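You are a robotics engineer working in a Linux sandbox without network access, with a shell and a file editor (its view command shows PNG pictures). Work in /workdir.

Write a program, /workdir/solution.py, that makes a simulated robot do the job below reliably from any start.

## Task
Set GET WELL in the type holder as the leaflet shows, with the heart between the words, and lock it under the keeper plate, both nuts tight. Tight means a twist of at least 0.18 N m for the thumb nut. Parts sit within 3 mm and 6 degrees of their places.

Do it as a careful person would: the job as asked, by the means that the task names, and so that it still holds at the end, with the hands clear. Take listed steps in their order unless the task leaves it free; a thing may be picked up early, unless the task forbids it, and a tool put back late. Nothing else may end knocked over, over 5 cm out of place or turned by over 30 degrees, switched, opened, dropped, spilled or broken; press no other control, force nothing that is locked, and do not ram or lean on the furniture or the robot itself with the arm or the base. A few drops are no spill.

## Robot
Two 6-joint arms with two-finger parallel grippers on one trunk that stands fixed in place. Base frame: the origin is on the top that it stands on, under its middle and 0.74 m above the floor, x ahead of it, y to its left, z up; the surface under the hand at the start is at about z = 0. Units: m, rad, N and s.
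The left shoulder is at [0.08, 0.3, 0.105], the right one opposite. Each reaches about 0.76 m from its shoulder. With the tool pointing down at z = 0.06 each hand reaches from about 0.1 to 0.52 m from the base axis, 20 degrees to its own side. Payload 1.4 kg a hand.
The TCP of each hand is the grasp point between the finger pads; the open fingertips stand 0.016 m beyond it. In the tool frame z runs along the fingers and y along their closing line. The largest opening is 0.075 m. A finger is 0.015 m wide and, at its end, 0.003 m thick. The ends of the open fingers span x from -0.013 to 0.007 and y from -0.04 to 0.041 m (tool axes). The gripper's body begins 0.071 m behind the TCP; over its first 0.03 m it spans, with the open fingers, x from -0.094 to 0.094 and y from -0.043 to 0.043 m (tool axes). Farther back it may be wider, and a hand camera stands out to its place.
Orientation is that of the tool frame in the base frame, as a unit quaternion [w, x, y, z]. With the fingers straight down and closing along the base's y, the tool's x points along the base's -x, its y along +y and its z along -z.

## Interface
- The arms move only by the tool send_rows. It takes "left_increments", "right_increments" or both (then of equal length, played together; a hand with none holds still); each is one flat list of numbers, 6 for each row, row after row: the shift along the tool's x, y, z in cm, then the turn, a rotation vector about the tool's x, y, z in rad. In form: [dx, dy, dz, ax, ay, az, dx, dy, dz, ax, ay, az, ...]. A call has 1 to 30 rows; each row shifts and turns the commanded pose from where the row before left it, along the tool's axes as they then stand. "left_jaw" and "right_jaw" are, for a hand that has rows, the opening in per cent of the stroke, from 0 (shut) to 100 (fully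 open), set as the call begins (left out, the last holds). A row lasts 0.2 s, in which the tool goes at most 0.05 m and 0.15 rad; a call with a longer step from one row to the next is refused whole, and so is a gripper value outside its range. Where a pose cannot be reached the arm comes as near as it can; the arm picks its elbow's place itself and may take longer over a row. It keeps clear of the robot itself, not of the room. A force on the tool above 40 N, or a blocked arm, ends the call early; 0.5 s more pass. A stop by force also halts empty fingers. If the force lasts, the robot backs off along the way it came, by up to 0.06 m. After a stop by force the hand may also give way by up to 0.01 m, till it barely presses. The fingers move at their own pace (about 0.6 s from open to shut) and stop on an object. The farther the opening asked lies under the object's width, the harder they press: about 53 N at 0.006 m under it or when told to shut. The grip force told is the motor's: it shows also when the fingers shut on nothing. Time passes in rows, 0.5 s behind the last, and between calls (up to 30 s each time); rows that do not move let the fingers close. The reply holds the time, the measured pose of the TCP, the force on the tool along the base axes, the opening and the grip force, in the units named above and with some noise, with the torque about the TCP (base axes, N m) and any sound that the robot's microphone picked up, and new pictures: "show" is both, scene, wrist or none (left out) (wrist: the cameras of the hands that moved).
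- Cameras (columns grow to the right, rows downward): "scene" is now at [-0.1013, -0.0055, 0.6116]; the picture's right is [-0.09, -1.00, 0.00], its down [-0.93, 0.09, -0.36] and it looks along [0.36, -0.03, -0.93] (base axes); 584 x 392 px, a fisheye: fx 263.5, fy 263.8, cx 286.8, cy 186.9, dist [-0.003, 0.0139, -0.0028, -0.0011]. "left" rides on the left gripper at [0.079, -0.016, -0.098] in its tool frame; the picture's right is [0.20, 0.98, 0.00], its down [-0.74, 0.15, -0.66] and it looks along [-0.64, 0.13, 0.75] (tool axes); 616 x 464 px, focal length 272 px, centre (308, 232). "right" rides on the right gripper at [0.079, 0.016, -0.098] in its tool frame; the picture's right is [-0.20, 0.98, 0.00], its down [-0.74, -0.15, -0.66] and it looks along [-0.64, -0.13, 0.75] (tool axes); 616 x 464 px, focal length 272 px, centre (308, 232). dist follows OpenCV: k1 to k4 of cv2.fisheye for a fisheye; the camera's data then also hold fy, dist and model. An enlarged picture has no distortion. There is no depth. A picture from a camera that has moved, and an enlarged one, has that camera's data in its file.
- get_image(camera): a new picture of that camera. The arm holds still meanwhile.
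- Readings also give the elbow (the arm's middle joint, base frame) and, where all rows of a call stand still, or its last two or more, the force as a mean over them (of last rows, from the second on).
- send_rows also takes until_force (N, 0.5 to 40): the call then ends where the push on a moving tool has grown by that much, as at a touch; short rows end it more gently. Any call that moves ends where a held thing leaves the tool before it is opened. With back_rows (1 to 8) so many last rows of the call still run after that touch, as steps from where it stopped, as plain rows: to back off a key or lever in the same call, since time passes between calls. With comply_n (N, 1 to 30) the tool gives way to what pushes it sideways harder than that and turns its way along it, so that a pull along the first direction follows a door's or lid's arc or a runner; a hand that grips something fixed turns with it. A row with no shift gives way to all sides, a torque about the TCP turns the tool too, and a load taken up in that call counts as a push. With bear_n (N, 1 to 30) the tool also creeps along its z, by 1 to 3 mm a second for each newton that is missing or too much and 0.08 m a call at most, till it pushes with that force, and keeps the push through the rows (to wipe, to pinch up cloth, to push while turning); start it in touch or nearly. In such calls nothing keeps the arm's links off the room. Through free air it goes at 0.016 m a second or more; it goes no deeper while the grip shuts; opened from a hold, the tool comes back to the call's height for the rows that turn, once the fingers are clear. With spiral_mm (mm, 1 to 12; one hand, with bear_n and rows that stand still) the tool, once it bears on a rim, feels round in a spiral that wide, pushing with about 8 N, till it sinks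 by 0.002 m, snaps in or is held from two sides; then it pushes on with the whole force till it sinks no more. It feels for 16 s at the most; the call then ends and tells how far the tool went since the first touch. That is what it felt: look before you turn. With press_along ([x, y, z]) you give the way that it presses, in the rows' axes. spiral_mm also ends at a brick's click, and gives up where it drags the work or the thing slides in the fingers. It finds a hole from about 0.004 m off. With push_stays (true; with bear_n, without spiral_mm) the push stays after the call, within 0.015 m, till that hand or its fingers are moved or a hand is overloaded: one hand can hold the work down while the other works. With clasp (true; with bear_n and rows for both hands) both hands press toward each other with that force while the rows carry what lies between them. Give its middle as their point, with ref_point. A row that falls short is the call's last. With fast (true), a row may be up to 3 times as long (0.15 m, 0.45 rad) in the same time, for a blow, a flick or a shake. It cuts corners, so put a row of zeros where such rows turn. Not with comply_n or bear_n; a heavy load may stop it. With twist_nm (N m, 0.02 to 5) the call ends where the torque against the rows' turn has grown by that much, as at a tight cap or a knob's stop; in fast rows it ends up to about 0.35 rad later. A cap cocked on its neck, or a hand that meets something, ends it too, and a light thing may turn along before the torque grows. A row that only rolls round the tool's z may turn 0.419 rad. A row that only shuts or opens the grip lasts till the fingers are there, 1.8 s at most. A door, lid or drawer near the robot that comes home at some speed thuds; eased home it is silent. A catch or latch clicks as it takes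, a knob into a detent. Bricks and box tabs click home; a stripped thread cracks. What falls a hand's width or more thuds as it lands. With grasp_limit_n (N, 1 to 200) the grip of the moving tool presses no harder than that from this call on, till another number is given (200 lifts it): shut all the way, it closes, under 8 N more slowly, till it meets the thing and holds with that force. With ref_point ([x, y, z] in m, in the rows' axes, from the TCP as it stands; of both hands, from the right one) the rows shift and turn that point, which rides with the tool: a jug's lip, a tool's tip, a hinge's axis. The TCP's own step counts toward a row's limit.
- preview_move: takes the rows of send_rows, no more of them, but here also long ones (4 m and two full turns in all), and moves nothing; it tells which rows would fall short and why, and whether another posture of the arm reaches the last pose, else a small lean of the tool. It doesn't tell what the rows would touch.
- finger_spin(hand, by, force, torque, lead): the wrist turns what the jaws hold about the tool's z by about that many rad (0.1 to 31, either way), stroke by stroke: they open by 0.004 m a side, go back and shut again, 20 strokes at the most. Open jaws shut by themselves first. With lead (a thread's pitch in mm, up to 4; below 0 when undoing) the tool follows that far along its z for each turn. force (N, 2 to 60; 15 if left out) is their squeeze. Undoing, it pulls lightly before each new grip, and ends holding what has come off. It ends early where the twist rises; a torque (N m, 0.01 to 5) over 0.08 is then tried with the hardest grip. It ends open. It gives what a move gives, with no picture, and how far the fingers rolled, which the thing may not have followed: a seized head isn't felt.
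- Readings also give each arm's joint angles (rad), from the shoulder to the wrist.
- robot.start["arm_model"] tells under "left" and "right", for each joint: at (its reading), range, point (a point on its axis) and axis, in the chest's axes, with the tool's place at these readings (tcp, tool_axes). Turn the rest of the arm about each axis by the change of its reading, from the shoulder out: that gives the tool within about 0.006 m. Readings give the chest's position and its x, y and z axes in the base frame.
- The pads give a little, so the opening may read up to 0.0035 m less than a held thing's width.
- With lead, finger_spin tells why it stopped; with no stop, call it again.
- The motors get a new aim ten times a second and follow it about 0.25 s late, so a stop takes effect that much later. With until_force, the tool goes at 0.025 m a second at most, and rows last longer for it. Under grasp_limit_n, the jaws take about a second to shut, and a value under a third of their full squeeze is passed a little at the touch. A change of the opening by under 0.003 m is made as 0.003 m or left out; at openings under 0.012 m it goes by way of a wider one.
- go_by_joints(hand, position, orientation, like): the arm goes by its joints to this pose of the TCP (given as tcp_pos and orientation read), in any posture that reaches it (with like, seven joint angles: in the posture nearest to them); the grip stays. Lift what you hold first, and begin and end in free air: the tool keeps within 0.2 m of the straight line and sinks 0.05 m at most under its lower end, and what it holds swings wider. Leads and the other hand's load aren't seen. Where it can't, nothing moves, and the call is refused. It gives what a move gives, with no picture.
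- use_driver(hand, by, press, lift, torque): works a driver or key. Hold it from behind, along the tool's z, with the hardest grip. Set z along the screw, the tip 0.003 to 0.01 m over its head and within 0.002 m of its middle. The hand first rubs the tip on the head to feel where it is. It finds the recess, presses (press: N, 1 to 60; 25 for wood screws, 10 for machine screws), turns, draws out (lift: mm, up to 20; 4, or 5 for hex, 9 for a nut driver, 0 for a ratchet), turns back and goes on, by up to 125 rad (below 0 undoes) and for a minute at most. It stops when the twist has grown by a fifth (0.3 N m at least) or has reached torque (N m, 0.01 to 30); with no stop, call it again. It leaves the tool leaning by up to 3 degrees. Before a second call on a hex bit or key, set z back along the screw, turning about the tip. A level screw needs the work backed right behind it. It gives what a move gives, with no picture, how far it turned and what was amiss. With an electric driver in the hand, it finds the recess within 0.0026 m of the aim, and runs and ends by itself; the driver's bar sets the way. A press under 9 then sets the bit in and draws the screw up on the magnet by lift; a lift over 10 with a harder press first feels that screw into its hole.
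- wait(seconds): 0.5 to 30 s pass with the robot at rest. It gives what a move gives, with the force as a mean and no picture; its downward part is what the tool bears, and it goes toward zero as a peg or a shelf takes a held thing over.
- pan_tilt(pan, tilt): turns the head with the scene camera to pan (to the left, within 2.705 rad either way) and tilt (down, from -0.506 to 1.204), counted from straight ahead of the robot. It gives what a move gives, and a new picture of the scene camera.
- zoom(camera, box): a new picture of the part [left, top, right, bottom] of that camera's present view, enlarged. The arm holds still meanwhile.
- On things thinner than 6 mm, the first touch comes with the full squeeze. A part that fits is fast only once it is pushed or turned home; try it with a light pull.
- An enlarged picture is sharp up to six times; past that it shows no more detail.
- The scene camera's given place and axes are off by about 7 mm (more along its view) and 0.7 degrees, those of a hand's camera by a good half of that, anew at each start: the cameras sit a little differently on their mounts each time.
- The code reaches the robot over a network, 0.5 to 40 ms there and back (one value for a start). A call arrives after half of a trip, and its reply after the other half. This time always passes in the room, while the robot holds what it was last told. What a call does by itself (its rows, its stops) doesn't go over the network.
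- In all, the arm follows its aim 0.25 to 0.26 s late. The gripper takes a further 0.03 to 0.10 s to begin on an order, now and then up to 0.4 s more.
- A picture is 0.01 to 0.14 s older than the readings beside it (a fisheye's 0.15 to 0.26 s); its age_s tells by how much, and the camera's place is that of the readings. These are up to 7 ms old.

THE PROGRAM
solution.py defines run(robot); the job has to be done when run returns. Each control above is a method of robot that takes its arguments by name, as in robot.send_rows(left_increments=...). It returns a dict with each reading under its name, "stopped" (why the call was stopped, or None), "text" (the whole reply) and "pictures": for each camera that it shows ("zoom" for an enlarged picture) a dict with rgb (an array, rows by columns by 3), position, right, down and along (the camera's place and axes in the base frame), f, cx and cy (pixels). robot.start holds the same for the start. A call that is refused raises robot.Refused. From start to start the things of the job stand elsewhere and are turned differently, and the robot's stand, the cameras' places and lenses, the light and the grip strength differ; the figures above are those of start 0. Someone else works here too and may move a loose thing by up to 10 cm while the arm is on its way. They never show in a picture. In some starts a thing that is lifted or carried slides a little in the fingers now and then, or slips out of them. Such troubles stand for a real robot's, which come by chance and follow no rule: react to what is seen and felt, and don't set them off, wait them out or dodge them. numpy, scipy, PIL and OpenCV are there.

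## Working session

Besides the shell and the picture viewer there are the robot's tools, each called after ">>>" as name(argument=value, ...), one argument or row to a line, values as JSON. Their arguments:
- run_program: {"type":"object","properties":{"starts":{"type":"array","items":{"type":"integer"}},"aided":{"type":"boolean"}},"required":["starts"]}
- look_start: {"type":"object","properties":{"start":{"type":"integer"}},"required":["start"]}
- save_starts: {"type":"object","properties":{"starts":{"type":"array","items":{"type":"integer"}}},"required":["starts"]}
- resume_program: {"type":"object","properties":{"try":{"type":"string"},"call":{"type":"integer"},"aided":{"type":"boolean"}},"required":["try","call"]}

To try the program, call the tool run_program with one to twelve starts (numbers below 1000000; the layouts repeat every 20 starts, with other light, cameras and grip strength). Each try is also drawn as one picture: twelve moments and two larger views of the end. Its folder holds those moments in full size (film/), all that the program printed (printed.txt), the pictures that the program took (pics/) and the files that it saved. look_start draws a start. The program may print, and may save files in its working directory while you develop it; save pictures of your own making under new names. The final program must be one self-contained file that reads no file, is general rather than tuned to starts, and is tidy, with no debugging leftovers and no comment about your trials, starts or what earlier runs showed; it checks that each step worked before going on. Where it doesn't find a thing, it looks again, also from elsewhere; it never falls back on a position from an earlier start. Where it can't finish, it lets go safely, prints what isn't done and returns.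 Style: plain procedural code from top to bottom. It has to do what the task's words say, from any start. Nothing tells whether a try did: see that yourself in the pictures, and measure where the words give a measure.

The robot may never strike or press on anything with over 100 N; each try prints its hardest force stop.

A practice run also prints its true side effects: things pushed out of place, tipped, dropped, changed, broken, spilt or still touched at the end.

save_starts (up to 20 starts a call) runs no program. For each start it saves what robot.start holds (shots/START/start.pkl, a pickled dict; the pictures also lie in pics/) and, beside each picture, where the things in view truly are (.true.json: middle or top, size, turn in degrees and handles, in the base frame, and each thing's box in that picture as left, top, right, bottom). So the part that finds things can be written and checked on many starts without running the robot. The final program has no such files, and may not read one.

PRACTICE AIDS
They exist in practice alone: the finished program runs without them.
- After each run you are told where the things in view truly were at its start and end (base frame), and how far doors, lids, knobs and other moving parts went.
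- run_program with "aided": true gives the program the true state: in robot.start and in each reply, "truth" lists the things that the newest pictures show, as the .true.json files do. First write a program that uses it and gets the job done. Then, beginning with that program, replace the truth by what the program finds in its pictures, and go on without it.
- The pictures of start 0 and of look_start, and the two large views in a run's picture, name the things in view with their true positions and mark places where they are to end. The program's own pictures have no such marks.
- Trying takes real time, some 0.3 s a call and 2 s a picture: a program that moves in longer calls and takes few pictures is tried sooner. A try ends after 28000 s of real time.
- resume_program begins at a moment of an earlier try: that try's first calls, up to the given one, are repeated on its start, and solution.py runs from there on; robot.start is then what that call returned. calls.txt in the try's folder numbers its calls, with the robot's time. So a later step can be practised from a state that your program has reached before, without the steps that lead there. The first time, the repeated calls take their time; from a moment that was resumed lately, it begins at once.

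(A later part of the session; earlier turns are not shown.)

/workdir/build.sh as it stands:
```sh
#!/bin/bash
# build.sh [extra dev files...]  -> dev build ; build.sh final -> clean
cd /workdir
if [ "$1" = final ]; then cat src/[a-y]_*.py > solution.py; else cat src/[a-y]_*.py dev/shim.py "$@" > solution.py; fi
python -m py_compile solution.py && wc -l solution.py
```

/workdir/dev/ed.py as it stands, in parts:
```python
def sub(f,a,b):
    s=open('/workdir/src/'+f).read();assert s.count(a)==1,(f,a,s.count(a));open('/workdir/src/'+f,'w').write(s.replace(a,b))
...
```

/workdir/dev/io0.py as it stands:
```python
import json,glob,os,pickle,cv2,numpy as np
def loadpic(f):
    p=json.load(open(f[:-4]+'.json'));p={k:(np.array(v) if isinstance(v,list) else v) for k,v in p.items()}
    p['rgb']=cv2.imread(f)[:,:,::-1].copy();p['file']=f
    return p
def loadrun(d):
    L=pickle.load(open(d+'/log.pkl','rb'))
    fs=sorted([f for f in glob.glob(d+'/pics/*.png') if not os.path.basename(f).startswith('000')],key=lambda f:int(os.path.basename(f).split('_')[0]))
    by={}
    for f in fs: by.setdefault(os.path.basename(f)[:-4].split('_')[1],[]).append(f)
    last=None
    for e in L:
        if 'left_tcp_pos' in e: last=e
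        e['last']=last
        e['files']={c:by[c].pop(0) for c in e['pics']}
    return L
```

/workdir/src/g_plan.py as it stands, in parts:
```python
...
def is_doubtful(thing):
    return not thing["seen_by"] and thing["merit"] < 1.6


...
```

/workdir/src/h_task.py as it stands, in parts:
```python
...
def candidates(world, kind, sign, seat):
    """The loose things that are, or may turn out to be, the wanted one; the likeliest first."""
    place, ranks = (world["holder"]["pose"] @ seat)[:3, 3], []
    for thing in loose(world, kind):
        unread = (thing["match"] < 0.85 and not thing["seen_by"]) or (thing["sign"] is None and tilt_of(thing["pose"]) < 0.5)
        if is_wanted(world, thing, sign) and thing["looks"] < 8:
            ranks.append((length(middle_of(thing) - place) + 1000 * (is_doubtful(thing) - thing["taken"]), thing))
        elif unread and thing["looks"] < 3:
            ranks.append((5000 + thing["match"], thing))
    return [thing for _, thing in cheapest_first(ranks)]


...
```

```bash
cd /workdir; cat src/c_vision.py; cat dev/ed.py dev/dv.py dev/brief.sh; for s in 21 26 28 30 33; do echo == $s; grep -v '^$' runs/019_start$s/printed.txt | grep -E 'survey|holder|Error' | cut -c1-700; done
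```

```text
# ---------------------------------------------------------------- pictures

def camera_pose(picture):
    left, _, right = np.linalg.svd(np.c_[picture["right"], picture["down"], picture["along"]])
    pose = shift(1000 * np.array(picture["position"]))
    pose[:3, :3] = left @ right
    return pose


def make_view(picture):
    """A pinhole picture with its camera's pose, a smoothed copy for edges and its level of grain."""
    rgb = np.ascontiguousarray(picture["rgb"][..., :3], np.uint8)
    soft = cv2.GaussianBlur(np.sqrt(rgb.astype(np.float32) + 4), (0, 0), 0.7)
    grain = float(np.median(length(soft[::3, 1::2][:, :200] - soft[::3, ::2][:, :200])))
    return {"rgb": rgb, "soft": soft, "grain": max(0.06, grain), "maps": {}, "f": float(picture["f"]),
            "centre": np.array([picture["cx"], picture["cy"]]) - 0.5, "pose": camera_pose(picture)}


def project(view, points):
    seen = apply(inverse(view["pose"]), points)
    return seen[..., :2] / np.maximum(seen[..., 2:], 1.0) * view["f"] + view["centre"]


def camera_rays(view, pixels):
    flat = (np.asarray(pixels, float) - view["centre"]) / view["f"]
    return np.concatenate([flat, np.ones_like(flat[..., :1])], -1)


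def on_level(view, pixels, height):
    """Where the rays through the pixels meet a level plane."""
    rays = camera_rays(view, pixels) @ view["pose"][:3, :3].T
    eye = view["pose"][:3, 3]
    return eye + rays * (height - eye[2]) / np.minimum(rays[..., 2:], -1e-3)


def in_picture(view, pixels, margin=4):
    rows, columns = view["rgb"].shape[:2]
    return ((pixels > margin) & (pixels < np.array([columns, rows]) - 1 - margin)).all(-1)


def sample(image, pixels):
    pixels = np.asarray(pixels, np.float32)
    return cv2.remap(image, pixels[..., 0], pixels[..., 1], cv2.INTER_LINEAR, borderMode=cv2.BORDER_REPLICATE)


def flat_picture(view, image, pose, half_x, half_y, step):
    """The image as it lies on the x-y plane of a pose, with x to the right and y upward."""
    x, y = np.meshgrid(np.arange(step / 2 - half_x, half_x, step), np.arange(half_y - step / 2, -half_y, -step))
    return sample(image, project(view, apply(pose, np.stack([x, y, 0 * x], -1))))


def outline_mask(view, solids):
    mask = np.zeros(view["rgb"].shape[:2], np.uint8)
    for corners in solids:
        hull = cv2.convexHull(np.round(8 * np.clip(project(view, corners), -4000, 4000)).astype(np.int32))
        cv2.fillConvexPoly(mask, hull, 1, shift=3)
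    return mask > 0


def colours(view, blur=1.0):
    """Red, green and blue, smoothed and kept above zero."""
    return np.moveaxis(cv2.GaussianBlur(view["rgb"].astype(np.float32), (0, 0), blur) + 3, -1, 0)


def hues(view, blur=1.5):
    """How green and how warm each pixel is, whatever its brightness."""
    red, green, blue = np.log(colours(view, blur))
    return green - (red + blue) / 2, red - blue


def mat_mask(view):
    greenness, warmth = hues(view)
    return (greenness > 0.1) & (warmth > -0.55) & (warmth < 0.33)


def square(size):
    return np.ones((max(2, round(size)),) * 2, np.uint8)


def pieces(mask, least):
    """The pixels of each connected piece of a mask that has at least so many."""
    count, labels, stats, _ = cv2.connectedComponentsWithStats(mask.astype(np.uint8))
    return [np.argwhere(labels == k)[:, ::-1].astype(float) for k in range(1, count) if stats[k, 4] >= least]


# ---------------------------------------------------------------- the camera's pose from the mat's grid

def grid_lines(view):
    """Points on the mat's thin bright lines, and the lines' directions there."""
    scale = float(np.clip(0.6 + view["f"] / 600, 1.0, 2.6))
    on_mat = cv2.erode(mat_mask(view).astype(np.uint8), square(2 * round(2 * scale) + 1), borderValue=0) > 0
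    if on_mat.sum() < 2000:
        return np.zeros((0, 2)), np.zeros((0, 2))
    grey = cv2.GaussianBlur(np.log(view["rgb"].astype(np.float32).sum(2) + 20), (0, 0), scale)
    slope_y, slope_x = np.gradient(grey)
    xx, yy = (cv2.Sobel(grey, cv2.CV_32F, dx, dy, ksize=1) for dx, dy in ((2, 0), (0, 2)))
    xy = np.gradient(slope_x, axis=0)
    even, odd = (cv2.GaussianBlur(part, (0, 0), 1.5 * scale) for part in (xx - yy, 2 * xy))
    angle, strength = 0.5 * np.arctan2(-odd, -even), np.hypot(even, odd)
    nx, ny = np.cos(angle), np.sin(angle)
    bend = xx * nx * nx + 2 * xy * nx * ny + yy * ny * ny
    offset = -(slope_x * nx + slope_y * ny) / np.minimum(bend, -1e-9)
    crest = on_mat & (np.abs(offset * nx) <= 0.5) & (np.abs(offset * ny) <= 0.5) & (-bend > 0.6 * strength)
    crest &= strength > 2 * np.percentile(strength[on_mat], 40)
    y, x = np.nonzero(crest)
    keep = slice(None, None, len(x) // 4000 + 1)
    return np.c_[x + (offset * nx)[crest], y + (offset * ny)[crest]][keep], np.c_[-ny[crest], nx[crest]][keep]


def grid_pose(view, guess):
    """The camera's pose in the grid's frame, true in x and y up to whole squares; None if the grid is unclear."""
    pixels, directions = grid_lines(view)
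    if len(pixels) < 300:
        return None
    rays, axes = camera_rays(view, pixels), guess[:3, :3]
    planes = unit(np.cross(rays, np.c_[directions, np.zeros(len(rays))]))
    for width in (0.15, 0.1, 0.06, 0.04, 0.03, 0.03):
        normals = planes @ axes.T
        along = (np.abs(normals[:, 1]) < np.abs(normals[:, 0])).astype(int)
        miss, slopes = normals[np.arange(len(along)), along], np.cross(normals, np.eye(3)[along])
        weighted = slopes.T / (1 + (miss / width) ** 2) ** 2
        axes = turn(np.linalg.solve(weighted @ slopes + np.eye(3), -weighted @ miss))[:3, :3] @ axes
    keep = (np.abs(miss) < 0.12) & (unit(rays @ axes.T)[:, 2] < -0.35)
    rays, across = rays[keep], 1 - along[keep]
    if np.bincount(across, minlength=2).min() < 80:
        return None
    each, ways = np.arange(len(rays)), rays @ axes.T
    spans = -ways[each, across] / ways[:, 2]
    heights = guess[2, 3] - MAT_TOP + np.arange(-20, 20, 0.5)
    waves = np.exp(2j * np.pi * np.outer(heights, spans) / GRID) * unit(ways)[:, 2] ** 2
    sums = np.array([waves[:, across == axis].sum(1) for axis in (0, 1)])
    best = np.abs(sums).sum(0).argmax()
    eye = np.r_[-np.angle(sums[:, best]) * GRID / (2 * np.pi), heights[best]]
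    for width in (3, 2, 1, 0.7, 0.5, 0.3, 0.3, 0.3):
        ways = rays @ axes.T
        spans = -ways[each, across] / ways[:, 2]
        slopes = np.c_[np.eye(2)[across], spans] * (-eye[2] / ways[:, 2:])
        blur = length((slopes @ axes)[:, :2]) / 120
        miss = wrap(eye[across] + eye[2] * spans, GRID) / blur
        slopes = np.c_[np.eye(2)[across], spans, np.cross(ways, slopes)] / blur[:, None]
        weighted = slopes.T / (1 + (miss / width) ** 2) ** 2
        step = np.linalg.solve(weighted @ slopes + 1e-6 * np.eye(6), -weighted @ miss)
        eye, axes = eye + step[:3], turn(step[3:])[:3, :3] @ axes
    spread = np.sqrt(np.diag(np.linalg.inv(weighted @ slopes + 1e-6 * np.eye(6))))
    pose = shift(eye + Z * MAT_TOP)
    pose[:3, :3] = axes
    clear = (np.abs(miss) < 0.4).mean() > 0.66 and spread[3:].max() < 0.01
    return pose if clear and length(difference(pose, guess)[3:]) < 15 * DEGREE else None


# ---------------------------------------------------------------- fitting a thing's edges to a picture

def placed(pose, edges):
    result = (edges.reshape(-1, 4, 3) @ pose[:3, :3].T).reshape(-1, 12)
    result[:, :3] += pose[:3, 3]
    return result


def hidden(view, points, solids):
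    """Which points lie behind any of the convex solids."""
    result = np.zeros(len(points), bool)
    ways = unit(view["pose"][:3, 3] - points)
    for corners in solids:
        faces = ConvexHull(corners).equations
        rates = ways @ faces[:, :3].T
        meets = -(points @ faces[:, :3].T + faces[:, 3]) / np.where(np.abs(rates) < 1e-9, 1e-9, rates)
        enter, leave = np.where(rates < 0, meets, -1e9).max(1), np.where(rates >= 0, meets, 1e9).min(1)
        result |= (enter < leave) & (leave > 0.3)
    return result


def visible_edges(view, shape, pose, others=()):
    edges = placed(pose, shape["edges"])
    ways = unit(view["pose"][:3, 3] - edges[:, :3])
    keep = np.maximum((ways * edges[:, 6:9]).sum(1), (ways * edges[:, 9:]).sum(1)) > 0.1
    keep &= in_picture(view, project(view, edges[:, :3]))
    keep[keep] = ~hidden(view, edges[keep, :3], [apply(pose, core) for core in shape["cores"]] + list(others))
    return shape["edges"][keep]


def nearest_edges(view, edges, width):
    """For each point of placed edges: the normal in the picture, the way to an edge there and that edge's weight."""
    pixels = project(view, edges[:, :3])
    along = unit(project(view, edges[:, :3] + 0.1 * edges[:, 3:6]) - pixels)
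    normals = np.c_[-along[:, 1], along[:, 0]]
    offsets = np.arange(-int(3 * width) - 2.5, int(3 * width) + 2.6, 0.5)
    lines = pixels[:, None] + offsets[:, None] * normals[:, None]
    profiles = sum(sample(view["soft"], lines + k * along[:, None]) for k in range(-2, 3)) / 5
    steps = length(profiles[:, 2:] - profiles[:, :-2])
    before, peak, after = steps[:, :-2], steps[:, 1:-1], steps[:, 2:]
    places = offsets[2:-2] + 0.25 * np.clip((before - after) / np.minimum(before - 2 * peak + after, -1e-6), -2, 2)
    strength = np.clip(np.where((peak > before) & (peak >= after), peak, 0) / view["grain"] - 1.1, 0, 4)
    best = (np.arange(len(edges)), (strength ** 0.7 * np.exp(-0.5 * (places / width) ** 2)).argmax(1))
    return normals, places[best], np.minimum(strength[best] / 2.5, 1)


def fit_edges(view, shape, pose, spread, reach=1.0, others=(), about=None):
    """Moves a shape from pose onto the edges within reach in the picture; gives its pose and how well it matches.

    spread tells how far the shape may lie from the pose `about` along and about each base axis.
    """
    about = pose if about is None else about
    firmness = np.diag(1 / np.square(spread, dtype=float))
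    eye, axes = view["pose"][:3, 3], view["pose"][:3, :3]
    first = max(1.0, reach * view["f"] / length(pose[:3, 3] - eye))
    for count, width in enumerate(np.geomspace(first, 0.8, 8)):
        if count % 3 == 0:
            shown = visible_edges(view, shape, pose, others)
        if len(shown) < 12:
            return pose, 0.0
        edges = placed(pose, shown)
        normals, miss, weights = nearest_edges(view, edges, width)
        seen = (edges[:, :3] - eye) @ axes
        slopes = np.c_[normals, -(normals * seen[:, :2]).sum(1) / seen[:, 2]] * view["f"] / seen[:, 2:] @ axes.T
        slopes = np.c_[slopes, np.cross(edges[:, :3] - pose[:3, 3], slopes)]
        weighted = slopes.T * weights / (1 + (miss / width) ** 2) ** 2 * min(1, 200 / len(miss)) / width ** 2
        pull = weighted @ miss + firmness @ difference(about, pose)
        pose = nudged(pose, np.linalg.solve(weighted @ slopes + firmness, pull))
    _, miss, weights = nearest_edges(view, placed(pose, shown), 1.0)
    return pose, float(np.mean(weights * np.exp(-0.5 * miss ** 2)))


def edge_maps(view, size):
    """For eight directions, how strong an edge lies within so many pixels of each pixel."""
    if size not in view["maps"]:
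        down, across = np.gradient(cv2.GaussianBlur(view["soft"], (0, 0), 1.0), axis=(0, 1))
        maps = []
        for angle in np.arange(8) * np.pi / 8:
            ahead = length(across * np.cos(angle) + down * np.sin(angle))
            aside = length(down * np.cos(angle) - across * np.sin(angle))
            strength = np.tanh(np.maximum(ahead - 1.5 * aside, 0) / (2 * view["grain"])).astype(np.float32)
            maps.append(cv2.blur(cv2.dilate(strength, np.ones((size, size), np.uint8)), (size, size)))
        view["maps"][size] = np.pad(maps, ((0, 0), (1, 1), (1, 1)), constant_values=0.25)
    return view["maps"][size]


def search_edges(view, shape, pose, spread, shifts, angles=(0,), others=(), tries=5):
    """Tries a shape at all the shifts and turns about z, fits the likeliest places and gives the best fit."""
    shown = visible_edges(view, shape, pose, others)
    if len(shown) < 12:
        return pose, 0.0
    shown = shown[::len(shown) // 300 + 1]
    gap = np.sort(length(shifts - shifts[0]))[1]
    maps = edge_maps(view, int(0.5 * gap * view["f"] / length(pose[:3, 3] - view["pose"][:3, 3]) + 0.5) * 2 + 1)
    scores = []
    for angle in angles:
        edges = placed(nudged(pose, np.r_[0, 0, 0, Z * angle]), shown)
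        along = project(view, edges[:, :3] + 0.1 * edges[:, 3:6]) - project(view, edges[:, :3])
        kinds = np.round(np.arctan2(along[:, 0], -along[:, 1]) * 8 / np.pi).astype(int) % 8
        pixels = np.clip(project(view, edges[:, :3] + shifts[:, None]) + 1.5, 0, np.array(maps.shape[:0:-1]) - 1)
        scores.append(maps[kinds, pixels[..., 1].astype(int), pixels[..., 0].astype(int)].mean(1))
    scores, fits = np.array(scores), []
    for _ in range(tries):
        angle, place = np.unravel_index(scores.argmax(), scores.shape)
        start = nudged(pose, np.r_[shifts[place], Z * angles[angle]])
        fits.append(fit_edges(view, shape, start, spread, 0.7 * gap, others, pose))
        scores[:, length(shifts - shifts[place]) < 1.6 * gap] = 0
    return max(fits, key=lambda fit: fit[1])


def lattice(gap, *reaches):
    """Shifts a gap apart, within a reach along each of x, y and z."""
    return np.array(list(itertools.product(*[np.arange(-(r // gap), r // gap + 1) * gap for r in reaches])), float)


def sub(f,a,b):
    s=open('/workdir/src/'+f).read();assert s.count(a)==1,(f,a,s.count(a));open('/workdir/src/'+f,'w').write(s.replace(a,b))
def redef(f,name,new):
    import re
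    s=open('/workdir/src/'+f).read();a=s.index('def '+name+'(');m=re.search(r'\n\n\n(?=\S)|\n*\Z',s[a:]);
    open('/workdir/src/'+f,'w').write(s[:a]+new.strip('\n')+s[a+m.start():])
import glob,os,sys,json,pickle
for f in sorted(glob.glob('/workdir/src/[a-y]_*.py')): exec(compile(open(f).read(),f,'exec'))
sys.path.append('/workdir');from mont import mont
from io0 import loadpic,loadrun
np.set_printoptions(precision=3,suppress=True,linewidth=170)
def V(f):
    if not f.startswith('/'): f=glob.glob('/workdir/runs/'+f.split(':')[0]+'*/pics/'+f.split(':')[1]+'*.png')[-1]
    v=make_view(loadpic(f));v['file']=f;return v
def draw(v,items,s=2,crop=None,gamma=0.7):
    im=cv2.resize((255*(v['rgb'][:,:,::-1]/255.)**gamma).astype('u1'),None,fx=s,fy=s,interpolation=cv2.INTER_CUBIC)
    for k,P in enumerate(items):
        for u,w in (project(v,P[:,:3])+.5)*s-.5:
            if 1<u<im.shape[1]-2 and 1<w<im.shape[0]-2: im[int(round(w)),int(round(u))-1:int(round(u))+1]=[(255,0,255),(255,255,0),(0,0,255),(0,255,0)][k%4]
    if crop is not None:
        c=(project(v,crop[0])*s).astype(int);h=crop[1];im=cv2.copyMakeBorder(im,h,h,h,h,0)[max(0,c[1]):max(0,c[1])+2*h,max(0,c[0]):max(0,c[0])+2*h]
    return im
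def bundle(obs,model,par,fixed,widths=(3,2,2,1.5,1.5,1,1,.8,.8),damp=3.):
    """obs: dicts view,pose,spread,(others),(key),(arg); poses sharing key are one"""
    names=[k for k in par if k not in fixed];K=len(names);keys=sorted({o.setdefault('key',i) for i,o in enumerate(obs)},key=str)
    for o in obs: o.setdefault('about',o['pose'])
    for wd in widths:
        H=np.zeros((K+6*len(keys),)*2);b=np.zeros(len(H));sc=[]
        for o in obs:
            v=o['view'];arg=o.get('arg',());M=model(par,*arg);E=M['edges'];vis=visible_edges(v,M,o['pose'],o.get('others',()))
            ok=(E[:,None,:6]==vis[None,:,:6]).all(2).any(1)
            e=placed(o['pose'],E[ok]);w_=max(.7,wd*v['f']/900);n,m,w=nearest_edges(v,e,w_);p0=project(v,e[:,:3])
            J=np.zeros((len(m),len(H)));i=K+6*keys.index(o['key'])
            for k in range(K): J[:,k]=((project(v,apply(o['pose'],model({**par,names[k]:par[names[k]]+1e-4},*arg)['edges'][ok,:3]))-p0)*n).sum(1)/1e-4
            for k in range(6): J[:,i+k]=((project(v,apply(nudged(o['pose'],np.eye(6)[k]*1e-5),E[ok,:3]))-p0)*n).sum(1)/1e-5
            W=w/(1+(m/w_)**2)**2;H+=(J.T*W)@J;b+=(J.T*W)@m;F=1/np.square(o['spread'],dtype=float);H[i:i+6,i:i+6]+=np.diag(F);b[i:i+6]+=F*difference(o['about'],o['pose'])
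            sc.append(np.mean(w*np.exp(-.5*m*m)))
        dx=np.linalg.solve(H+np.diag([damp]*K+[1e-6]*6*len(keys)),b)
        for k in range(K): par[names[k]]+=dx[k]
        for o in obs: i=K+6*keys.index(o['key']);o['pose']=nudged(o['pose'],dx[i:i+6])
    print(np.round(sc,2));print({k:round(float(v),2) for k,v in par.items()})
def tool_read(r,h):
    q=r[h+'_orientation'];T=shift(1000*np.array(r[h+'_tcp_pos']));T[:3,:3]=Rotation.from_quat([*q[1:],q[0]]).as_matrix();return T
import lzma
def rundir(name): return glob.glob('/workdir/runs/'+name)[0] if '*' in name else '/workdir/runs/'+name
def loadlog(name):
    d=rundir(name);L=pickle.loads(lzma.decompress(pickle.load(open(d+'/log.pkl','rb'))))
    by={}
    for f in sorted(glob.glob(d+'/pics/*.png'),key=lambda f:int(os.path.basename(f).split('_')[0])): by.setdefault(os.path.basename(f)[:-4].split('_')[1],[]).append(f)
    for n,kw,r in L:
        if isinstance(r,dict):
            for c,p in r['pictures'].items(): p['file']=by[c].pop(0) if by.get(c) else None
    return L
def pic(L,i,c=None):
    P=L[i][2]['pictures'];p=dict(P[c or list(P)[0]]);p['rgb']=cv2.imread(p['file'])[:,:,::-1].copy();return p
def truth0(s):
    th={}
    for c in ['scene','left','right']:
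        for t in json.load(open(f'/workdir/shots/{s%20}/pics/000_{c}.true.json'))['things']: th[(t['name'],tuple(t['centre']))]=t
    return list(th.values())
#!/bin/bash
for d in /workdir/runs/$1_*; do echo "== $(basename $d): taps $(grep -c ' sight ' $d/printed.txt) picks $(grep -c ' picked ' $d/printed.txt) off $(grep -c 'move_to off' $d/printed.txt)"; grep -E 'Trying|Not done|GET WELL|Traceback|Error|^calls|sits False|found False' $d/printed.txt | cut -c1-${2:-170} | uniq -c | head -${3:-14}; grep ' tight ' $d/printed.txt | sed -E 's/(\[[0-9]+\]) +tight (\w+ [0-9]+ h \S+).*, (.*, .*)\]/\1 \2 \3/' | tr '\n' ';'; echo; done
== 21
[52] holder (308.2 -136.3 23.1 yaw -93.6 tilt 0.2) 2
[52] survey holder 0.00/0.00 [ 308 -136   23]! | plate 0.00/0.00 [ 426 -144   18] | heart 0.98/2.13 [ 244 -504   14] | E 0.97/2.23 [ 394 -481   15] | L 0.98/2.10 [214 169  20] | G 0.94/2.20 [289 198  18] | C 0.97/2.20 [ 310 -340   18] | L 0.90/2.14 [ 455 -412   17] | nut 0.00/1.78 [ 383 -418   17] | W 0.96/2.19 [ 496 -154   17] | E 0.96/2.20 [463 118  16] | T 0.98/2.18 [367 195  19] | F 0.97/2.06 [338  65  16] | nut 0.00/1.80 [418 131  17]
TypeError: numpy boolean subtract, the `-` operator, is not supported, use the bitwise_xor, the `^` operator, or the logical_xor function instead.
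== 26
[50] holder (299.7 -203.8 22.5 yaw 102.3 tilt 0.4) 2
[50] survey holder 0.00/0.00 [ 300 -204   23]! | plate 0.00/0.00 [ 426 -232   18] | heart 0.97/2.20 [ 277 -511   15] | C 0.96/2.18 [ 325 -430   15] | E 0.96/2.14 [ 271 -460   17] | nut 0.00/1.77 [ 400 -501   15] | G 0.95/2.10 [133  49  14] | T 0.97/2.08 [212  97  14] | W 0.94/2.03 [ 491 -217   16] | E 0.96/2.21 [319  22  16] | F 0.97/2.17 [328 -36  17] | nut 0.00/1.80 [405  33  14] | L 0.98/2.22 [375 105  17] | nut/t55 0.00/1.38 [339 302  18]
TypeError: numpy boolean subtract, the `-` operator, is not supported, use the bitwise_xor, the `^` operator, or the logical_xor function instead.
== 28
[50] holder (319.7 -183.1 23.1 yaw -97.6 tilt 0.1) 2
[50] survey holder 0.00/0.00 [ 320 -183   23]! | plate 0.00/0.00 [ 435 -135   18] | heart 0.98/2.18 [ 296 -505   19] | E 0.97/2.16 [ 369 -478   16] | L 0.97/2.15 [ 176 -347   19] | G 0.95/2.09 [203 214  20] | T 0.96/2.06 [149  48  17] | block/t89 0.00/1.69 [175 140  15] | C 0.96/2.19 [ 330 -340   19] | nut 0.00/1.79 [ 406 -412   18] | W 0.94/2.09 [ 515 -350   16] | L 0.99/2.18 [334  20  21] | F 0.98/2.12 [333  68  16] | nut 0.00/1.80 [409 139  18]
TypeError: numpy boolean subtract, the `-` operator, is not supported, use the bitwise_xor, the `^` operator, or the logical_xor function instead.
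== 30
[50] holder (230.8 -173.6 23.0 yaw -81.3 tilt 0.2) 2
[50] survey holder 0.00/0.00 [ 231 -174   23]! | plate 0.00/0.00 [ 367 -138   18] | E 0.97/2.15 [ 282 -435   15] | L 0.96/2.16 [ 344 -477   15] | nut 0.00/1.78 [ 349 -415   18] | C 0.96/2.20 [ 270 -345   18] | G 0.95/2.21 [159 115  18] | T/t30 0.95/2.03 [116 152  19] | F 0.98/2.17 [257  62  20] | W 0.97/2.15 [ 469 -128   17] | L 0.97/2.21 [304 192  19] | E 0.97/2.21 [408 189  16] | nut 0.00/1.78 [332 134  18] | nut/t53 0.00/1.43 [272 416  18] | nut/t88 0.00/1.33 [286 453  18]
TypeError: numpy boolean subtract, the `-` operator, is not supported, use the bitwise_xor, the `^` operator, or the logical_xor function instead.
== 33
[51] holder (320.4 -80.3 23.2 yaw -90.5 tilt 0.1) 3
[51] survey holder 0.00/0.00 [320 -80  23]! | plate 0.00/0.00 [439 -80  18] | E 0.97/2.19 [ 269 -436   19] | nut/t88 0.00/1.45 [ 183 -812   18] | heart 0.97/2.24 [ 238 -352   19] | L/t7 0.95/2.00 [ 174 -278   16] | T 0.98/2.25 [228 147  20] | G 0.93/2.17 [214 194  23] | C 0.97/2.22 [ 333 -281   18] | W 0.89/2.14 [ 483 -237   16] | nut 0.00/1.82 [ 408 -352   17] | L 0.97/2.22 [337 254  15] | E 0.94/2.22 [425 256  13] | F 0.97/2.18 [339 123  17] | nut 0.00/1.82 [417 194  19]
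TypeError: numpy boolean subtract, the `-` operator, is not supported, use the bitwise_xor, the `^` operator, or the logical_xor function instead.
```

```bash
cd /workdir/dev; python - <<'E'
from ed import *
sub('h_task.py','1000 * (is_doubtful(thing) - thing["taken"])','1000 * is_doubtful(thing) - 1000 * thing["taken"]')
E
cd ..; ./build.sh dev/w1.py
```

```text
2105 solution.py
```

>>> run_program(
  starts=[22,26,28,30],
)

```text
start 22: the program ran to its end; ended at 1595 s after 1136 calls; force stops 0; side effects: none; picture: runs/020_start22/film.png
truly, at the start (base frame, m): type holder middle [0.31, -0.066, 0.026], turned -84.0 degrees; letter g block middle [0.163, 0.115, 0.013], turned -104.0 degrees; letter e block middle [0.162, -0.291, 0.013], turned 30.0 degrees; letter t block middle [0.285, 0.286, 0.019], turned 159.0 degrees; heart block middle [0.302, -0.433, 0.019], turned -85.0 degrees; letter w block middle [0.521, 0.003, 0.019], turned 20.0 degrees; letter e block middle [0.214, 0.174, 0.019], turned -61.0 degrees; letter l block middle [0.275, -0.373, 0.019], turned -105.0 degrees; letter l block middle [0.381, 0.261, 0.019], turned 166.0 degrees; keeper plate middle [0.425, -0.08, 0.018], turned -90.0 degrees; thumb nut middle [0.395, 0.19, 0.015], turned -90.0 degrees; thumb nut middle [0.395, -0.35, 0.015], turned -90.0 degrees; letter c block middle [0.32, -0.28, 0.019], turned -83.0 degrees; letter f block middle [0.32, 0.12, 0.019], turned -90.0 degrees; gingham middle [0.298, 0.464, 0.024], its own corners [[0.328, 0.561, 0.003], [0.226, 0.501, 0.001], [0.268, 0.524, 0.027], [0.417, 0.381, 0.001]], 22% lying open; plate rest middle [0.425, -0.08, 0.011], turned -90.0 degrees
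truly, at the end (base frame, m): type holder middle [0.31, -0.066, 0.026], turned -84.0 degrees; letter g block middle [0.303, 0.003, 0.029], turned -84.0 degrees; letter e block middle [0.305, -0.017, 0.029], turned -84.0 degrees; letter t block middle [0.307, -0.036, 0.029], turned -84.0 degrees; letter w block middle [0.311, -0.075, 0.029], turned -84.0 degrees; letter l block middle [0.317, -0.134, 0.029], turned -84.0 degrees; keeper plate middle [0.311, -0.066, 0.031], turned -84.0 degrees; thumb nut middle [0.3, 0.038, 0.043], turned 46.0 degrees; thumb nut middle [0.321, -0.169, 0.043], turned 84.0 degrees; gingham middle [0.298, 0.464, 0.024], its own corners [[0.328, 0.561, 0.003], [0.226, 0.501, 0.001], [0.268, 0.524, 0.027], [0.417, 0.381, 0.001]], 22% lying open; letter c block middle [0.32, -0.28, 0.019], turned -83.0 degrees; letter f block middle [0.32, 0.12, 0.019], turned -90.0 degrees

start 26: the program ran to its end; ended at 1119 s after 781 calls; force stops 0; side effects: none; picture: runs/020_start26/film.png
truly, at the start (base frame, m): type holder middle [0.294, -0.201, 0.026], turned 103.0 degrees; letter g block middle [0.124, 0.055, 0.013], turned 87.0 degrees; letter t block middle [0.201, 0.103, 0.019], turned 128.0 degrees; letter w block middle [0.486, -0.212, 0.019], turned 83.0 degrees; letter e block middle [0.311, 0.028, 0.019], turned -165.0 degrees; letter l block middle [0.269, -0.568, 0.019], turned 56.0 degrees; letter l block middle [0.367, 0.113, 0.019], turned -138.0 degrees; keeper plate middle [0.425, -0.23, 0.018], turned -90.0 degrees; thumb nut middle [0.395, 0.04, 0.015], turned -90.0 degrees; thumb nut middle [0.395, -0.5, 0.015], turned -90.0 degrees; plate rest middle [0.425, -0.23, 0.011], turned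 -90.0 degrees; gingham middle [0.298, 0.314, 0.024], its own corners [[0.328, 0.411, 0.003], [0.226, 0.351, 0.001], [0.268, 0.374, 0.027], [0.417, 0.231, 0.001]], 22% lying open; project board middle [0.475, -0.23, 0.003], turned -90.0 degrees; letter c block middle [0.32, -0.43, 0.019], turned -83.0 degrees; leaflet middle [0.656, -0.23, 0.139], turned -90.0 degrees; letter f block middle [0.32, -0.03, 0.019], turned -90.0 degrees
truly, at the end (base frame, m): type holder middle [0.294, -0.201, 0.026], turned 103.0 degrees; letter g block middle [0.309, -0.268, 0.029], turned 103.0 degrees; letter e block middle [0.305, -0.249, 0.029], turned 103.0 degrees; letter t block middle [0.3, -0.229, 0.029], turned 103.0 degrees; letter w block middle [0.292, -0.192, 0.029], turned 102.0 degrees; letter e block middle [0.288, -0.172, 0.029], turned 102.0 degrees; letter l block middle [0.283, -0.153, 0.029], turned 103.0 degrees; keeper plate middle [0.295, -0.201, 0.031], turned -77.0 degrees; thumb nut middle [0.271, -0.1, 0.043], turned -42.0 degrees; thumb nut middle [0.317, -0.303, 0.043], turned -87.0 degrees; letter c block middle [0.32, -0.43, 0.019], turned -83.0 degrees; gingham middle [0.298, 0.314, 0.024], its own corners [[0.328, 0.411, 0.003], [0.226, 0.351, 0.001], [0.268, 0.374, 0.027], [0.417, 0.231, 0.001]], 22% lying open; plate rest middle [0.425, -0.23, 0.01], turned -90.0 degrees

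start 28: the program ran to its end; ended at 775 s after 731 calls; force stops 0; side effects: none; picture: runs/020_start28/film.png
truly, at the start (base frame, m): type holder middle [0.309, -0.176, 0.026], turned -97.0 degrees; letter g block middle [0.194, 0.214, 0.019], turned 112.0 degrees; letter e block middle [0.358, -0.463, 0.019], turned -79.0 degrees; letter t block middle [0.143, 0.051, 0.013], turned -54.0 degrees; letter w block middle [0.5, -0.338, 0.019], turned -147.0 degrees; letter e block middle [0.168, 0.142, 0.008], turned -30.0 degrees; letter l block middle [0.324, 0.023, 0.019], turned -86.0 degrees; keeper plate middle [0.425, -0.13, 0.018], turned -90.0 degrees; thumb nut middle [0.395, 0.14, 0.015], turned -90.0 degrees; thumb nut middle [0.395, -0.4, 0.015], turned -90.0 degrees; letter c block middle [0.32, -0.33, 0.019], turned -83.0 degrees; gingham middle [0.298, 0.414, 0.024], its own corners [[0.328, 0.511, 0.003], [0.226, 0.451, 0.001], [0.268, 0.474, 0.027], [0.417, 0.331, 0.001]], 22% lying open; plate rest middle [0.425, -0.13, 0.011], turned -90.0 degrees; project board middle [0.475, -0.13, 0.003], turned -90.0 degrees; letter f block middle [0.32, 0.07, 0.019], turned -90.0 degrees; leaflet middle [0.656, -0.13, 0.139], turned -90.0 degrees
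truly, at the end (base frame, m): type holder middle [0.309, -0.176, 0.026], turned -97.0 degrees; letter g block middle [0.317, -0.108, 0.029], turned -96.0 degrees; letter e block middle [0.314, -0.127, 0.029], turned -96.0 degrees; letter t block middle [0.312, -0.147, 0.029], turned -97.0 degrees; heart block middle [0.31, -0.166, 0.029], turned -97.0 degrees; letter w block middle [0.308, -0.185, 0.029], turned -96.0 degrees; letter e block middle [0.168, 0.142, 0.008], turned -30.0 degrees; letter l block middle [0.172, -0.342, 0.013], turned -82.0 degrees; letter l block middle [0.324, 0.023, 0.019], turned -86.0 degrees; keeper plate middle [0.425, -0.13, 0.018], turned -90.0 degrees; thumb nut middle [0.395, 0.14, 0.015], turned -90.0 degrees; thumb nut middle [0.395, -0.4, 0.015], turned -90.0 degrees; gingham middle [0.298, 0.414, 0.024], its own corners [[0.328, 0.511, 0.003], [0.226, 0.451, 0.001], [0.268, 0.474, 0.027], [0.417, 0.331, 0.001]], 22% lying open; letter c block middle [0.32, -0.33, 0.019], turned -83.0 degrees

start 30: the program ran to its end; ended at 607 s after 536 calls; force stops 0; side effects: none; picture: runs/020_start30/film.png
truly, at the start (base frame, m): type holder middle [0.236, -0.177, 0.026], turned -82.0 degrees; letter g block middle [0.166, 0.108, 0.019], turned -9.0 degrees; letter e block middle [0.283, -0.428, 0.019], turned -84.0 degrees; letter t block middle [0.124, 0.146, 0.017], turned -71.0 degrees; letter w block middle [0.469, -0.13, 0.019], turned 120.0 degrees; letter e block middle [0.413, 0.184, 0.019], turned 46.0 degrees; letter l block middle [0.343, -0.469, 0.019], turned 159.0 degrees; letter l block middle [0.312, 0.187, 0.019], turned -64.0 degrees; keeper plate middle [0.373, -0.141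, 0.018], turned -89.0 degrees; thumb nut middle [0.337, 0.128, 0.015], turned -89.0 degrees; thumb nut middle [0.349, -0.411, 0.015], turned -89.0 degrees; letter c block middle [0.273, -0.343, 0.019], turned -82.0 degrees; plate rest middle [0.373, -0.141, 0.011], turned -89.0 degrees; project board middle [0.423, -0.14, 0.003], turned -89.0 degrees; gingham middle [0.248, 0.414, 0.024], its own corners [[0.278, 0.511, 0.003], [0.176, 0.451, 0.001], [0.218, 0.474, 0.027], [0.367, 0.331, 0.001]], 22% lying open; leaflet middle [0.604, -0.136, 0.139], turned -89.0 degrees
truly, at the end (base frame, m): type holder middle [0.236, -0.177, 0.026], turned -82.0 degrees; letter g block middle [0.226, -0.109, 0.029], turned -82.0 degrees; letter e block middle [0.229, -0.128, 0.029], turned -82.0 degrees; letter t block middle [0.232, -0.148, 0.029], turned -82.0 degrees; heart block middle [0.125, -0.417, 0.008], turned -152.0 degrees; letter w block middle [0.469, -0.13, 0.019], turned 120.0 degrees; letter e block middle [0.413, 0.184, 0.019], turned 46.0 degrees; letter l block middle [0.343, -0.469, 0.019], turned 159.0 degrees; letter l block middle [0.312, 0.187, 0.019], turned -64.0 degrees; keeper plate middle [0.373, -0.141, 0.018], turned -89.0 degrees; thumb nut middle [0.337, 0.128, 0.015], turned -89.0 degrees; thumb nut middle [0.349, -0.411, 0.015], turned -89.0 degrees; gingham middle [0.248, 0.414, 0.024], its own corners [[0.278, 0.511, 0.003], [0.176, 0.451, 0.001], [0.218, 0.474, 0.027], [0.367, 0.331, 0.001]], 22% lying open; letter c block middle [0.273, -0.343, 0.019], turned -82.0 degrees; plate rest middle [0.373, -0.141, 0.011], turned -89.0 degrees
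```

```bash
cd /workdir; dev/brief.sh 020 220 40
```

```text
== 020_start22: taps 60 picks 21 off 8
      1 [102]  found False block:E (215.5 175.2 6.7 yaw -61.4 tilt 0.2) s 0.88 m 2.24 0.89
      1 [111]  found False block:E (215.5 175.2 6.7 yaw -61.4 tilt 0.2) s 0.88 m 2.24 0.89
      1 [115]  found False block:E (215.5 175.2 6.7 yaw -61.4 tilt 0.2) s 0.88 m 2.24 0.89
      1 [120]  found False block:E (215.5 175.2 6.7 yaw -61.4 tilt 0.2) s 0.88 m 2.24 0.89
      1 Trying the T in pocket 3 again, as something lies on the spot that seemed free.
      1 Trying the L in pocket 7 again, as the right arm stopped: stopped in row 8 (right hand): the held thing left the tool; the commanded pose is now the measured one.
      1 Trying the left nut again, as something is in the way of the left hand.
      1 Trying the right nut again, as the right arm stopped: stopped in row 10 (right hand): the held thing left the tool; the commanded pose is now the measured one.
      1 Trying the right nut again, as the nut does not find its place.
      1 GET WELL is set, with the heart between the words, and both nuts are tight.
      1 calls 1137 cpu 105
[858] True 4 h -0.2 0.37, 0.39;[1115] True 5 h -0.4 0.38, 0.41;[1131]   tight True 2 h -0.8 [0.44, 0.45];
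== 020_start26: taps 35 picks 13 off 2
      1 [130]  found False block:T (219.6 82.5 5.5 yaw 131.0 tilt 0.5) s 0.94 m 2.37 0.97
      1 [138]  found False block:T (219.6 82.5 5.5 yaw 131.0 tilt 0.5) s 0.94 m 2.37 0.97
      1 [142]  found False block:T (219.6 82.5 5.5 yaw 131.0 tilt 0.5) s 0.94 m 2.37 0.97
      1 [147]  found False block:T (219.6 82.5 5.5 yaw 131.0 tilt 0.5) s 0.94 m 2.37 0.97
      1 Trying the left nut again, as the right arm stopped: out of reach.
      1 GET WELL is set, with the heart between the words, and both nuts are tight.
      1 calls 782 cpu 59
[579] True 5 h -0.3 0.36, 0.41;[755] True 4 h -0.3 0.35, 0.41;[764]   tight True 2 h -0.4 [0.37, 0.41];[776]   tight True 2 h -0.4 [0.4, 0.47];
== 020_start28: taps 22 picks 8 off 3
      1 [230]  found False block:heart (293.1 -499.9 6.5 yaw -88.0 tilt 0.4) s 0.77 m 2.18 0.97
      1 [236]  found False block:heart (293.1 -499.9 6.5 yaw -88.0 tilt 0.4) s 0.77 m 2.18 0.97
      1 [240]  found False block:heart (293.1 -499.9 6.5 yaw -88.0 tilt 0.4) s 0.77 m 2.18 0.97
      1 [245]  found False block:heart (293.1 -499.9 6.5 yaw -88.0 tilt 0.4) s 0.77 m 2.18 0.97
     24 Trying the E in pocket 6 again, as the right arm stopped: out of reach.
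      1 Not done: the E in pocket 6, the L in pocket 7, the L in pocket 8, the G in pocket 1, the E in pocket 2, the T in pocket 3, the heart in pocket 4, the W in pocket 5, the keeper plate, the left nut, the right nut; the E i
      1 calls 732 cpu 163

== 020_start30: taps 9 picks 4 off 0
     24 Trying the heart in pocket 4 again, as the right arm stopped: out of reach.
      1 Not done: the heart in pocket 4, the W in pocket 5, the E in pocket 6, the L in pocket 7, the L in pocket 8, the G in pocket 1, the E in pocket 2, the T in pocket 3, the keeper plate, the left nut, the right nut; the hea
      1 calls 537 cpu 193
```

View /workdir/runs/020_start26/film.png

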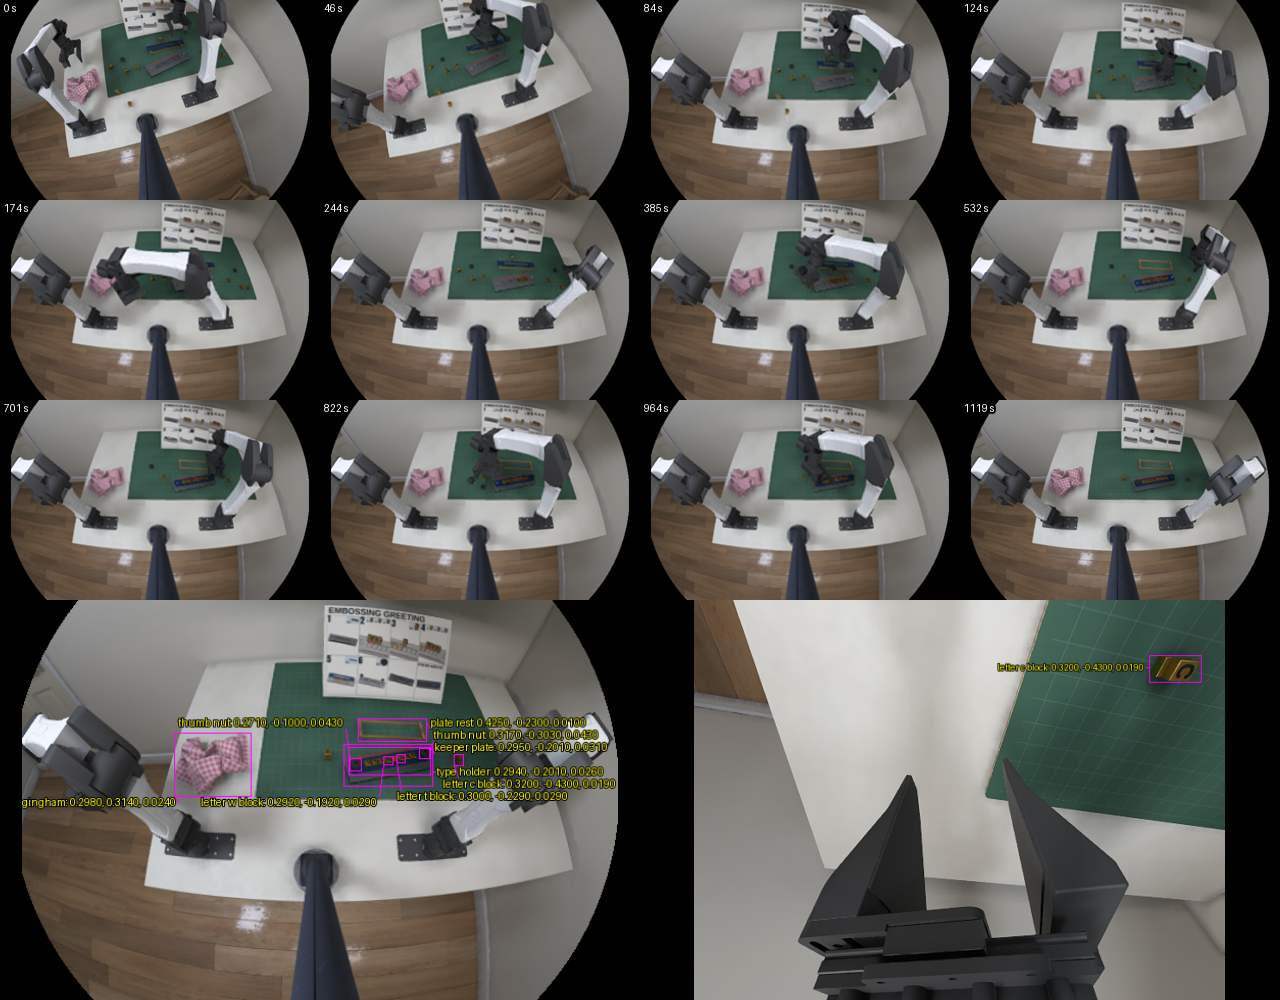

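```bash
cd /workdir; grep -v '^$' runs/020_start28/printed.txt | cut -c1-260 | sed -n '1,140p' | grep -v ' sight ' | tail -60
```

```text
[360]   about holder 0.00/0.00 [ 320 -183   23]! | block/t90 0.00/1.83 [176 147   9]!
[360]  found True block:None (186.1 140.6 8.9 yaw -70.7 tilt 90.3) s 0.82 m 1.83 0.00
[364]   about block/t90 0.00/1.74 [175 146   9]!
[364]  found True block:None (185.9 140.1 9.1 yaw -4.2 tilt 90.2) s 0.75 m 1.74 0.00
[369]   about block/t89 0.00/1.78 [176 147   9]!
[369]  found True block:None (186.3 140.7 8.7 yaw -135.9 tilt 90.0) s 0.80 m 1.78 0.00
[369]  studied block:None 16
[382] survey holder 0.00/0.00 [ 320 -183   23]! | plate 0.00/0.00 [ 436 -136   18] | L 0.97/2.11 [ 177 -347   19] | block/t89 0.00/1.78 [176 147   9]! | C 0.97/2.21 [ 330 -340   19] | nut 0.00/1.59 [ 402 -409   18]! | L 0.99/2.18 [334  20  22] | F 0.98/2.14 [3
[382] shift [19.74  0.72  0.  ]
Trying the E in pocket 6 again, as the right arm stopped: out of reach.
[385] freed None
[397] survey holder 0.00/0.00 [ 320 -183   23]! | plate 0.00/0.00 [ 436 -136   18] | L 0.97/2.11 [ 177 -347   19] | block/t89 0.00/1.78 [176 147   9]! | C 0.97/2.21 [ 330 -340   19] | nut 0.00/1.59 [ 402 -409   18]! | L 0.99/2.18 [334  20  22] | F 0.98/2.14 [3
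[397] shift [19.74  0.72  0.  ]
Trying the E in pocket 6 again, as the right arm stopped: out of reach.
[400] freed None
[412] survey holder 0.00/0.00 [ 320 -183   23]! | plate 0.00/0.00 [ 436 -136   18] | L 0.98/2.13 [ 177 -347   19] | block/t89 0.00/1.78 [176 147   9]! | C 0.97/2.21 [ 330 -340   19] | nut 0.00/1.59 [ 402 -409   18]! | L 0.99/2.18 [334  20  22] | F 0.98/2.14 [3
[412] shift [19.74  0.72  0.  ]
Trying the E in pocket 6 again, as the right arm stopped: out of reach.
[415] freed None
[427] survey holder 0.00/0.00 [ 320 -183   23]! | plate 0.00/0.00 [ 436 -136   18] | L 0.98/2.13 [ 177 -347   19] | block/t89 0.00/1.78 [176 147   9]! | C 0.97/2.21 [ 330 -340   19] | nut 0.00/1.59 [ 402 -409   18]! | L 0.99/2.18 [334  20  22] | F 0.98/2.14 [3
[427] shift [19.74  0.72  0.  ]
Trying the E in pocket 6 again, as the right arm stopped: out of reach.
[430] freed None
[442] survey holder 0.00/0.00 [ 320 -183   23]! | plate 0.00/0.00 [ 436 -136   18] | L 0.98/2.13 [ 177 -347   19] | block/t89 0.00/1.78 [176 147   9]! | C 0.97/2.21 [ 330 -340   19] | nut 0.00/1.59 [ 402 -409   18]! | L 0.99/2.18 [334  20  22] | F 0.98/2.14 [3
[442] shift [19.74  0.72  0.  ]
Trying the E in pocket 6 again, as the right arm stopped: out of reach.
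[445] freed None
[457] survey holder 0.00/0.00 [ 320 -183   23]! | plate 0.00/0.00 [ 436 -136   18] | L 0.98/2.13 [ 177 -347   19] | block/t89 0.00/1.78 [176 147   9]! | C 0.97/2.21 [ 330 -340   19] | nut 0.00/1.59 [ 402 -409   18]! | L 0.99/2.19 [334  20  22] | F 0.98/2.14 [3
[457] shift [19.74  0.72  0.  ]
Trying the E in pocket 6 again, as the right arm stopped: out of reach.
[460] freed None
[472] survey holder 0.00/0.00 [ 320 -183   23]! | plate 0.00/0.00 [ 436 -136   18] | L 0.98/2.13 [ 177 -347   19] | block/t89 0.00/1.78 [176 147   9]! | C 0.97/2.21 [ 330 -340   19] | nut 0.00/1.59 [ 402 -409   18]! | L 0.99/2.19 [334  20  22] | F 0.98/2.14 [3
[472] shift [19.74  0.72  0.  ]
Trying the E in pocket 6 again, as the right arm stopped: out of reach.
[475] freed None
[487] survey holder 0.00/0.00 [ 320 -183   23]! | plate 0.00/0.00 [ 436 -136   18] | L 0.98/2.13 [ 177 -347   19] | block/t89 0.00/1.78 [176 147   9]! | C 0.97/2.21 [ 330 -340   19] | nut 0.00/1.59 [ 402 -409   18]! | L 0.99/2.19 [334  20  22] | F 0.98/2.14 [3
[487] shift [19.74  0.72  0.  ]
Trying the E in pocket 6 again, as the right arm stopped: out of reach.
[490] freed None
[502] survey holder 0.00/0.00 [ 320 -183   23]! | plate 0.00/0.00 [ 436 -136   18] | L 0.98/2.13 [ 177 -347   19] | block/t89 0.00/1.78 [176 147   9]! | C 0.97/2.21 [ 330 -340   19] | nut 0.00/1.59 [ 402 -409   18]! | L 0.99/2.19 [334  20  22] | F 0.98/2.14 [3
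[502] shift [19.74  0.72  0.  ]
Trying the E in pocket 6 again, as the right arm stopped: out of reach.
[505] freed None
[517] survey holder 0.00/0.00 [ 320 -183   23]! | plate 0.00/0.00 [ 436 -136   18] | L 0.98/2.13 [ 177 -347   19] | block/t89 0.00/1.78 [176 147   9]! | C 0.97/2.21 [ 330 -340   19] | nut 0.00/1.59 [ 402 -409   18]! | L 0.99/2.19 [334  20  22] | F 0.98/2.14 [3
[517] shift [19.74  0.72  0.  ]
Trying the E in pocket 6 again, as the right arm stopped: out of reach.
[520] freed None
[532] survey holder 0.00/0.00 [ 320 -183   23]! | plate 0.00/0.00 [ 436 -136   18] | L 0.98/2.13 [ 177 -347   19] | block/t89 0.00/1.78 [176 147   9]! | C 0.97/2.21 [ 330 -340   19] | nut 0.00/1.59 [ 402 -409   18]! | L 0.99/2.19 [334  20  22] | F 0.98/2.15 [3
[532] shift [19.74  0.72  0.  ]
Trying the E in pocket 6 again, as the right arm stopped: out of reach.
[535] freed None
[547] survey holder 0.00/0.00 [ 320 -183   23]! | plate 0.00/0.00 [ 436 -136   18] | L 0.98/2.13 [ 177 -347   19] | block/t89 0.00/1.78 [176 147   9]! | C 0.97/2.21 [ 330 -340   19] | nut 0.00/1.59 [ 402 -409   18]! | L 0.99/2.19 [334  20  22] | F 0.98/2.15 [3
[547] shift [19.74  0.72  0.  ]
Trying the E in pocket 6 again, as the right arm stopped: out of reach.
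[550] freed None
[562] survey holder 0.00/0.00 [ 320 -183   23]! | plate 0.00/0.00 [ 436 -136   18] | L 0.98/2.13 [ 177 -347   19] | block/t89 0.00/1.78 [176 147   9]! | C 0.97/2.21 [ 330 -340   19] | nut 0.00/1.59 [ 402 -409   18]! | L 0.99/2.19 [334  20  22] | F 0.98/2.15 [3
[562] shift [19.74  0.72  0.  ]
Trying the E in pocket 6 again, as the right arm stopped: out of reach.
[565] freed None
[577] survey holder 0.00/0.00 [ 320 -183   23]! | plate 0.00/0.00 [ 436 -136   18] | L 0.98/2.13 [ 177 -347   19] | block/t89 0.00/1.78 [176 147   9]! | C 0.97/2.21 [ 330 -340   19] | nut 0.00/1.59 [ 402 -409   18]! | L 0.99/2.19 [334  20  22] | F 0.98/2.15 [3
```

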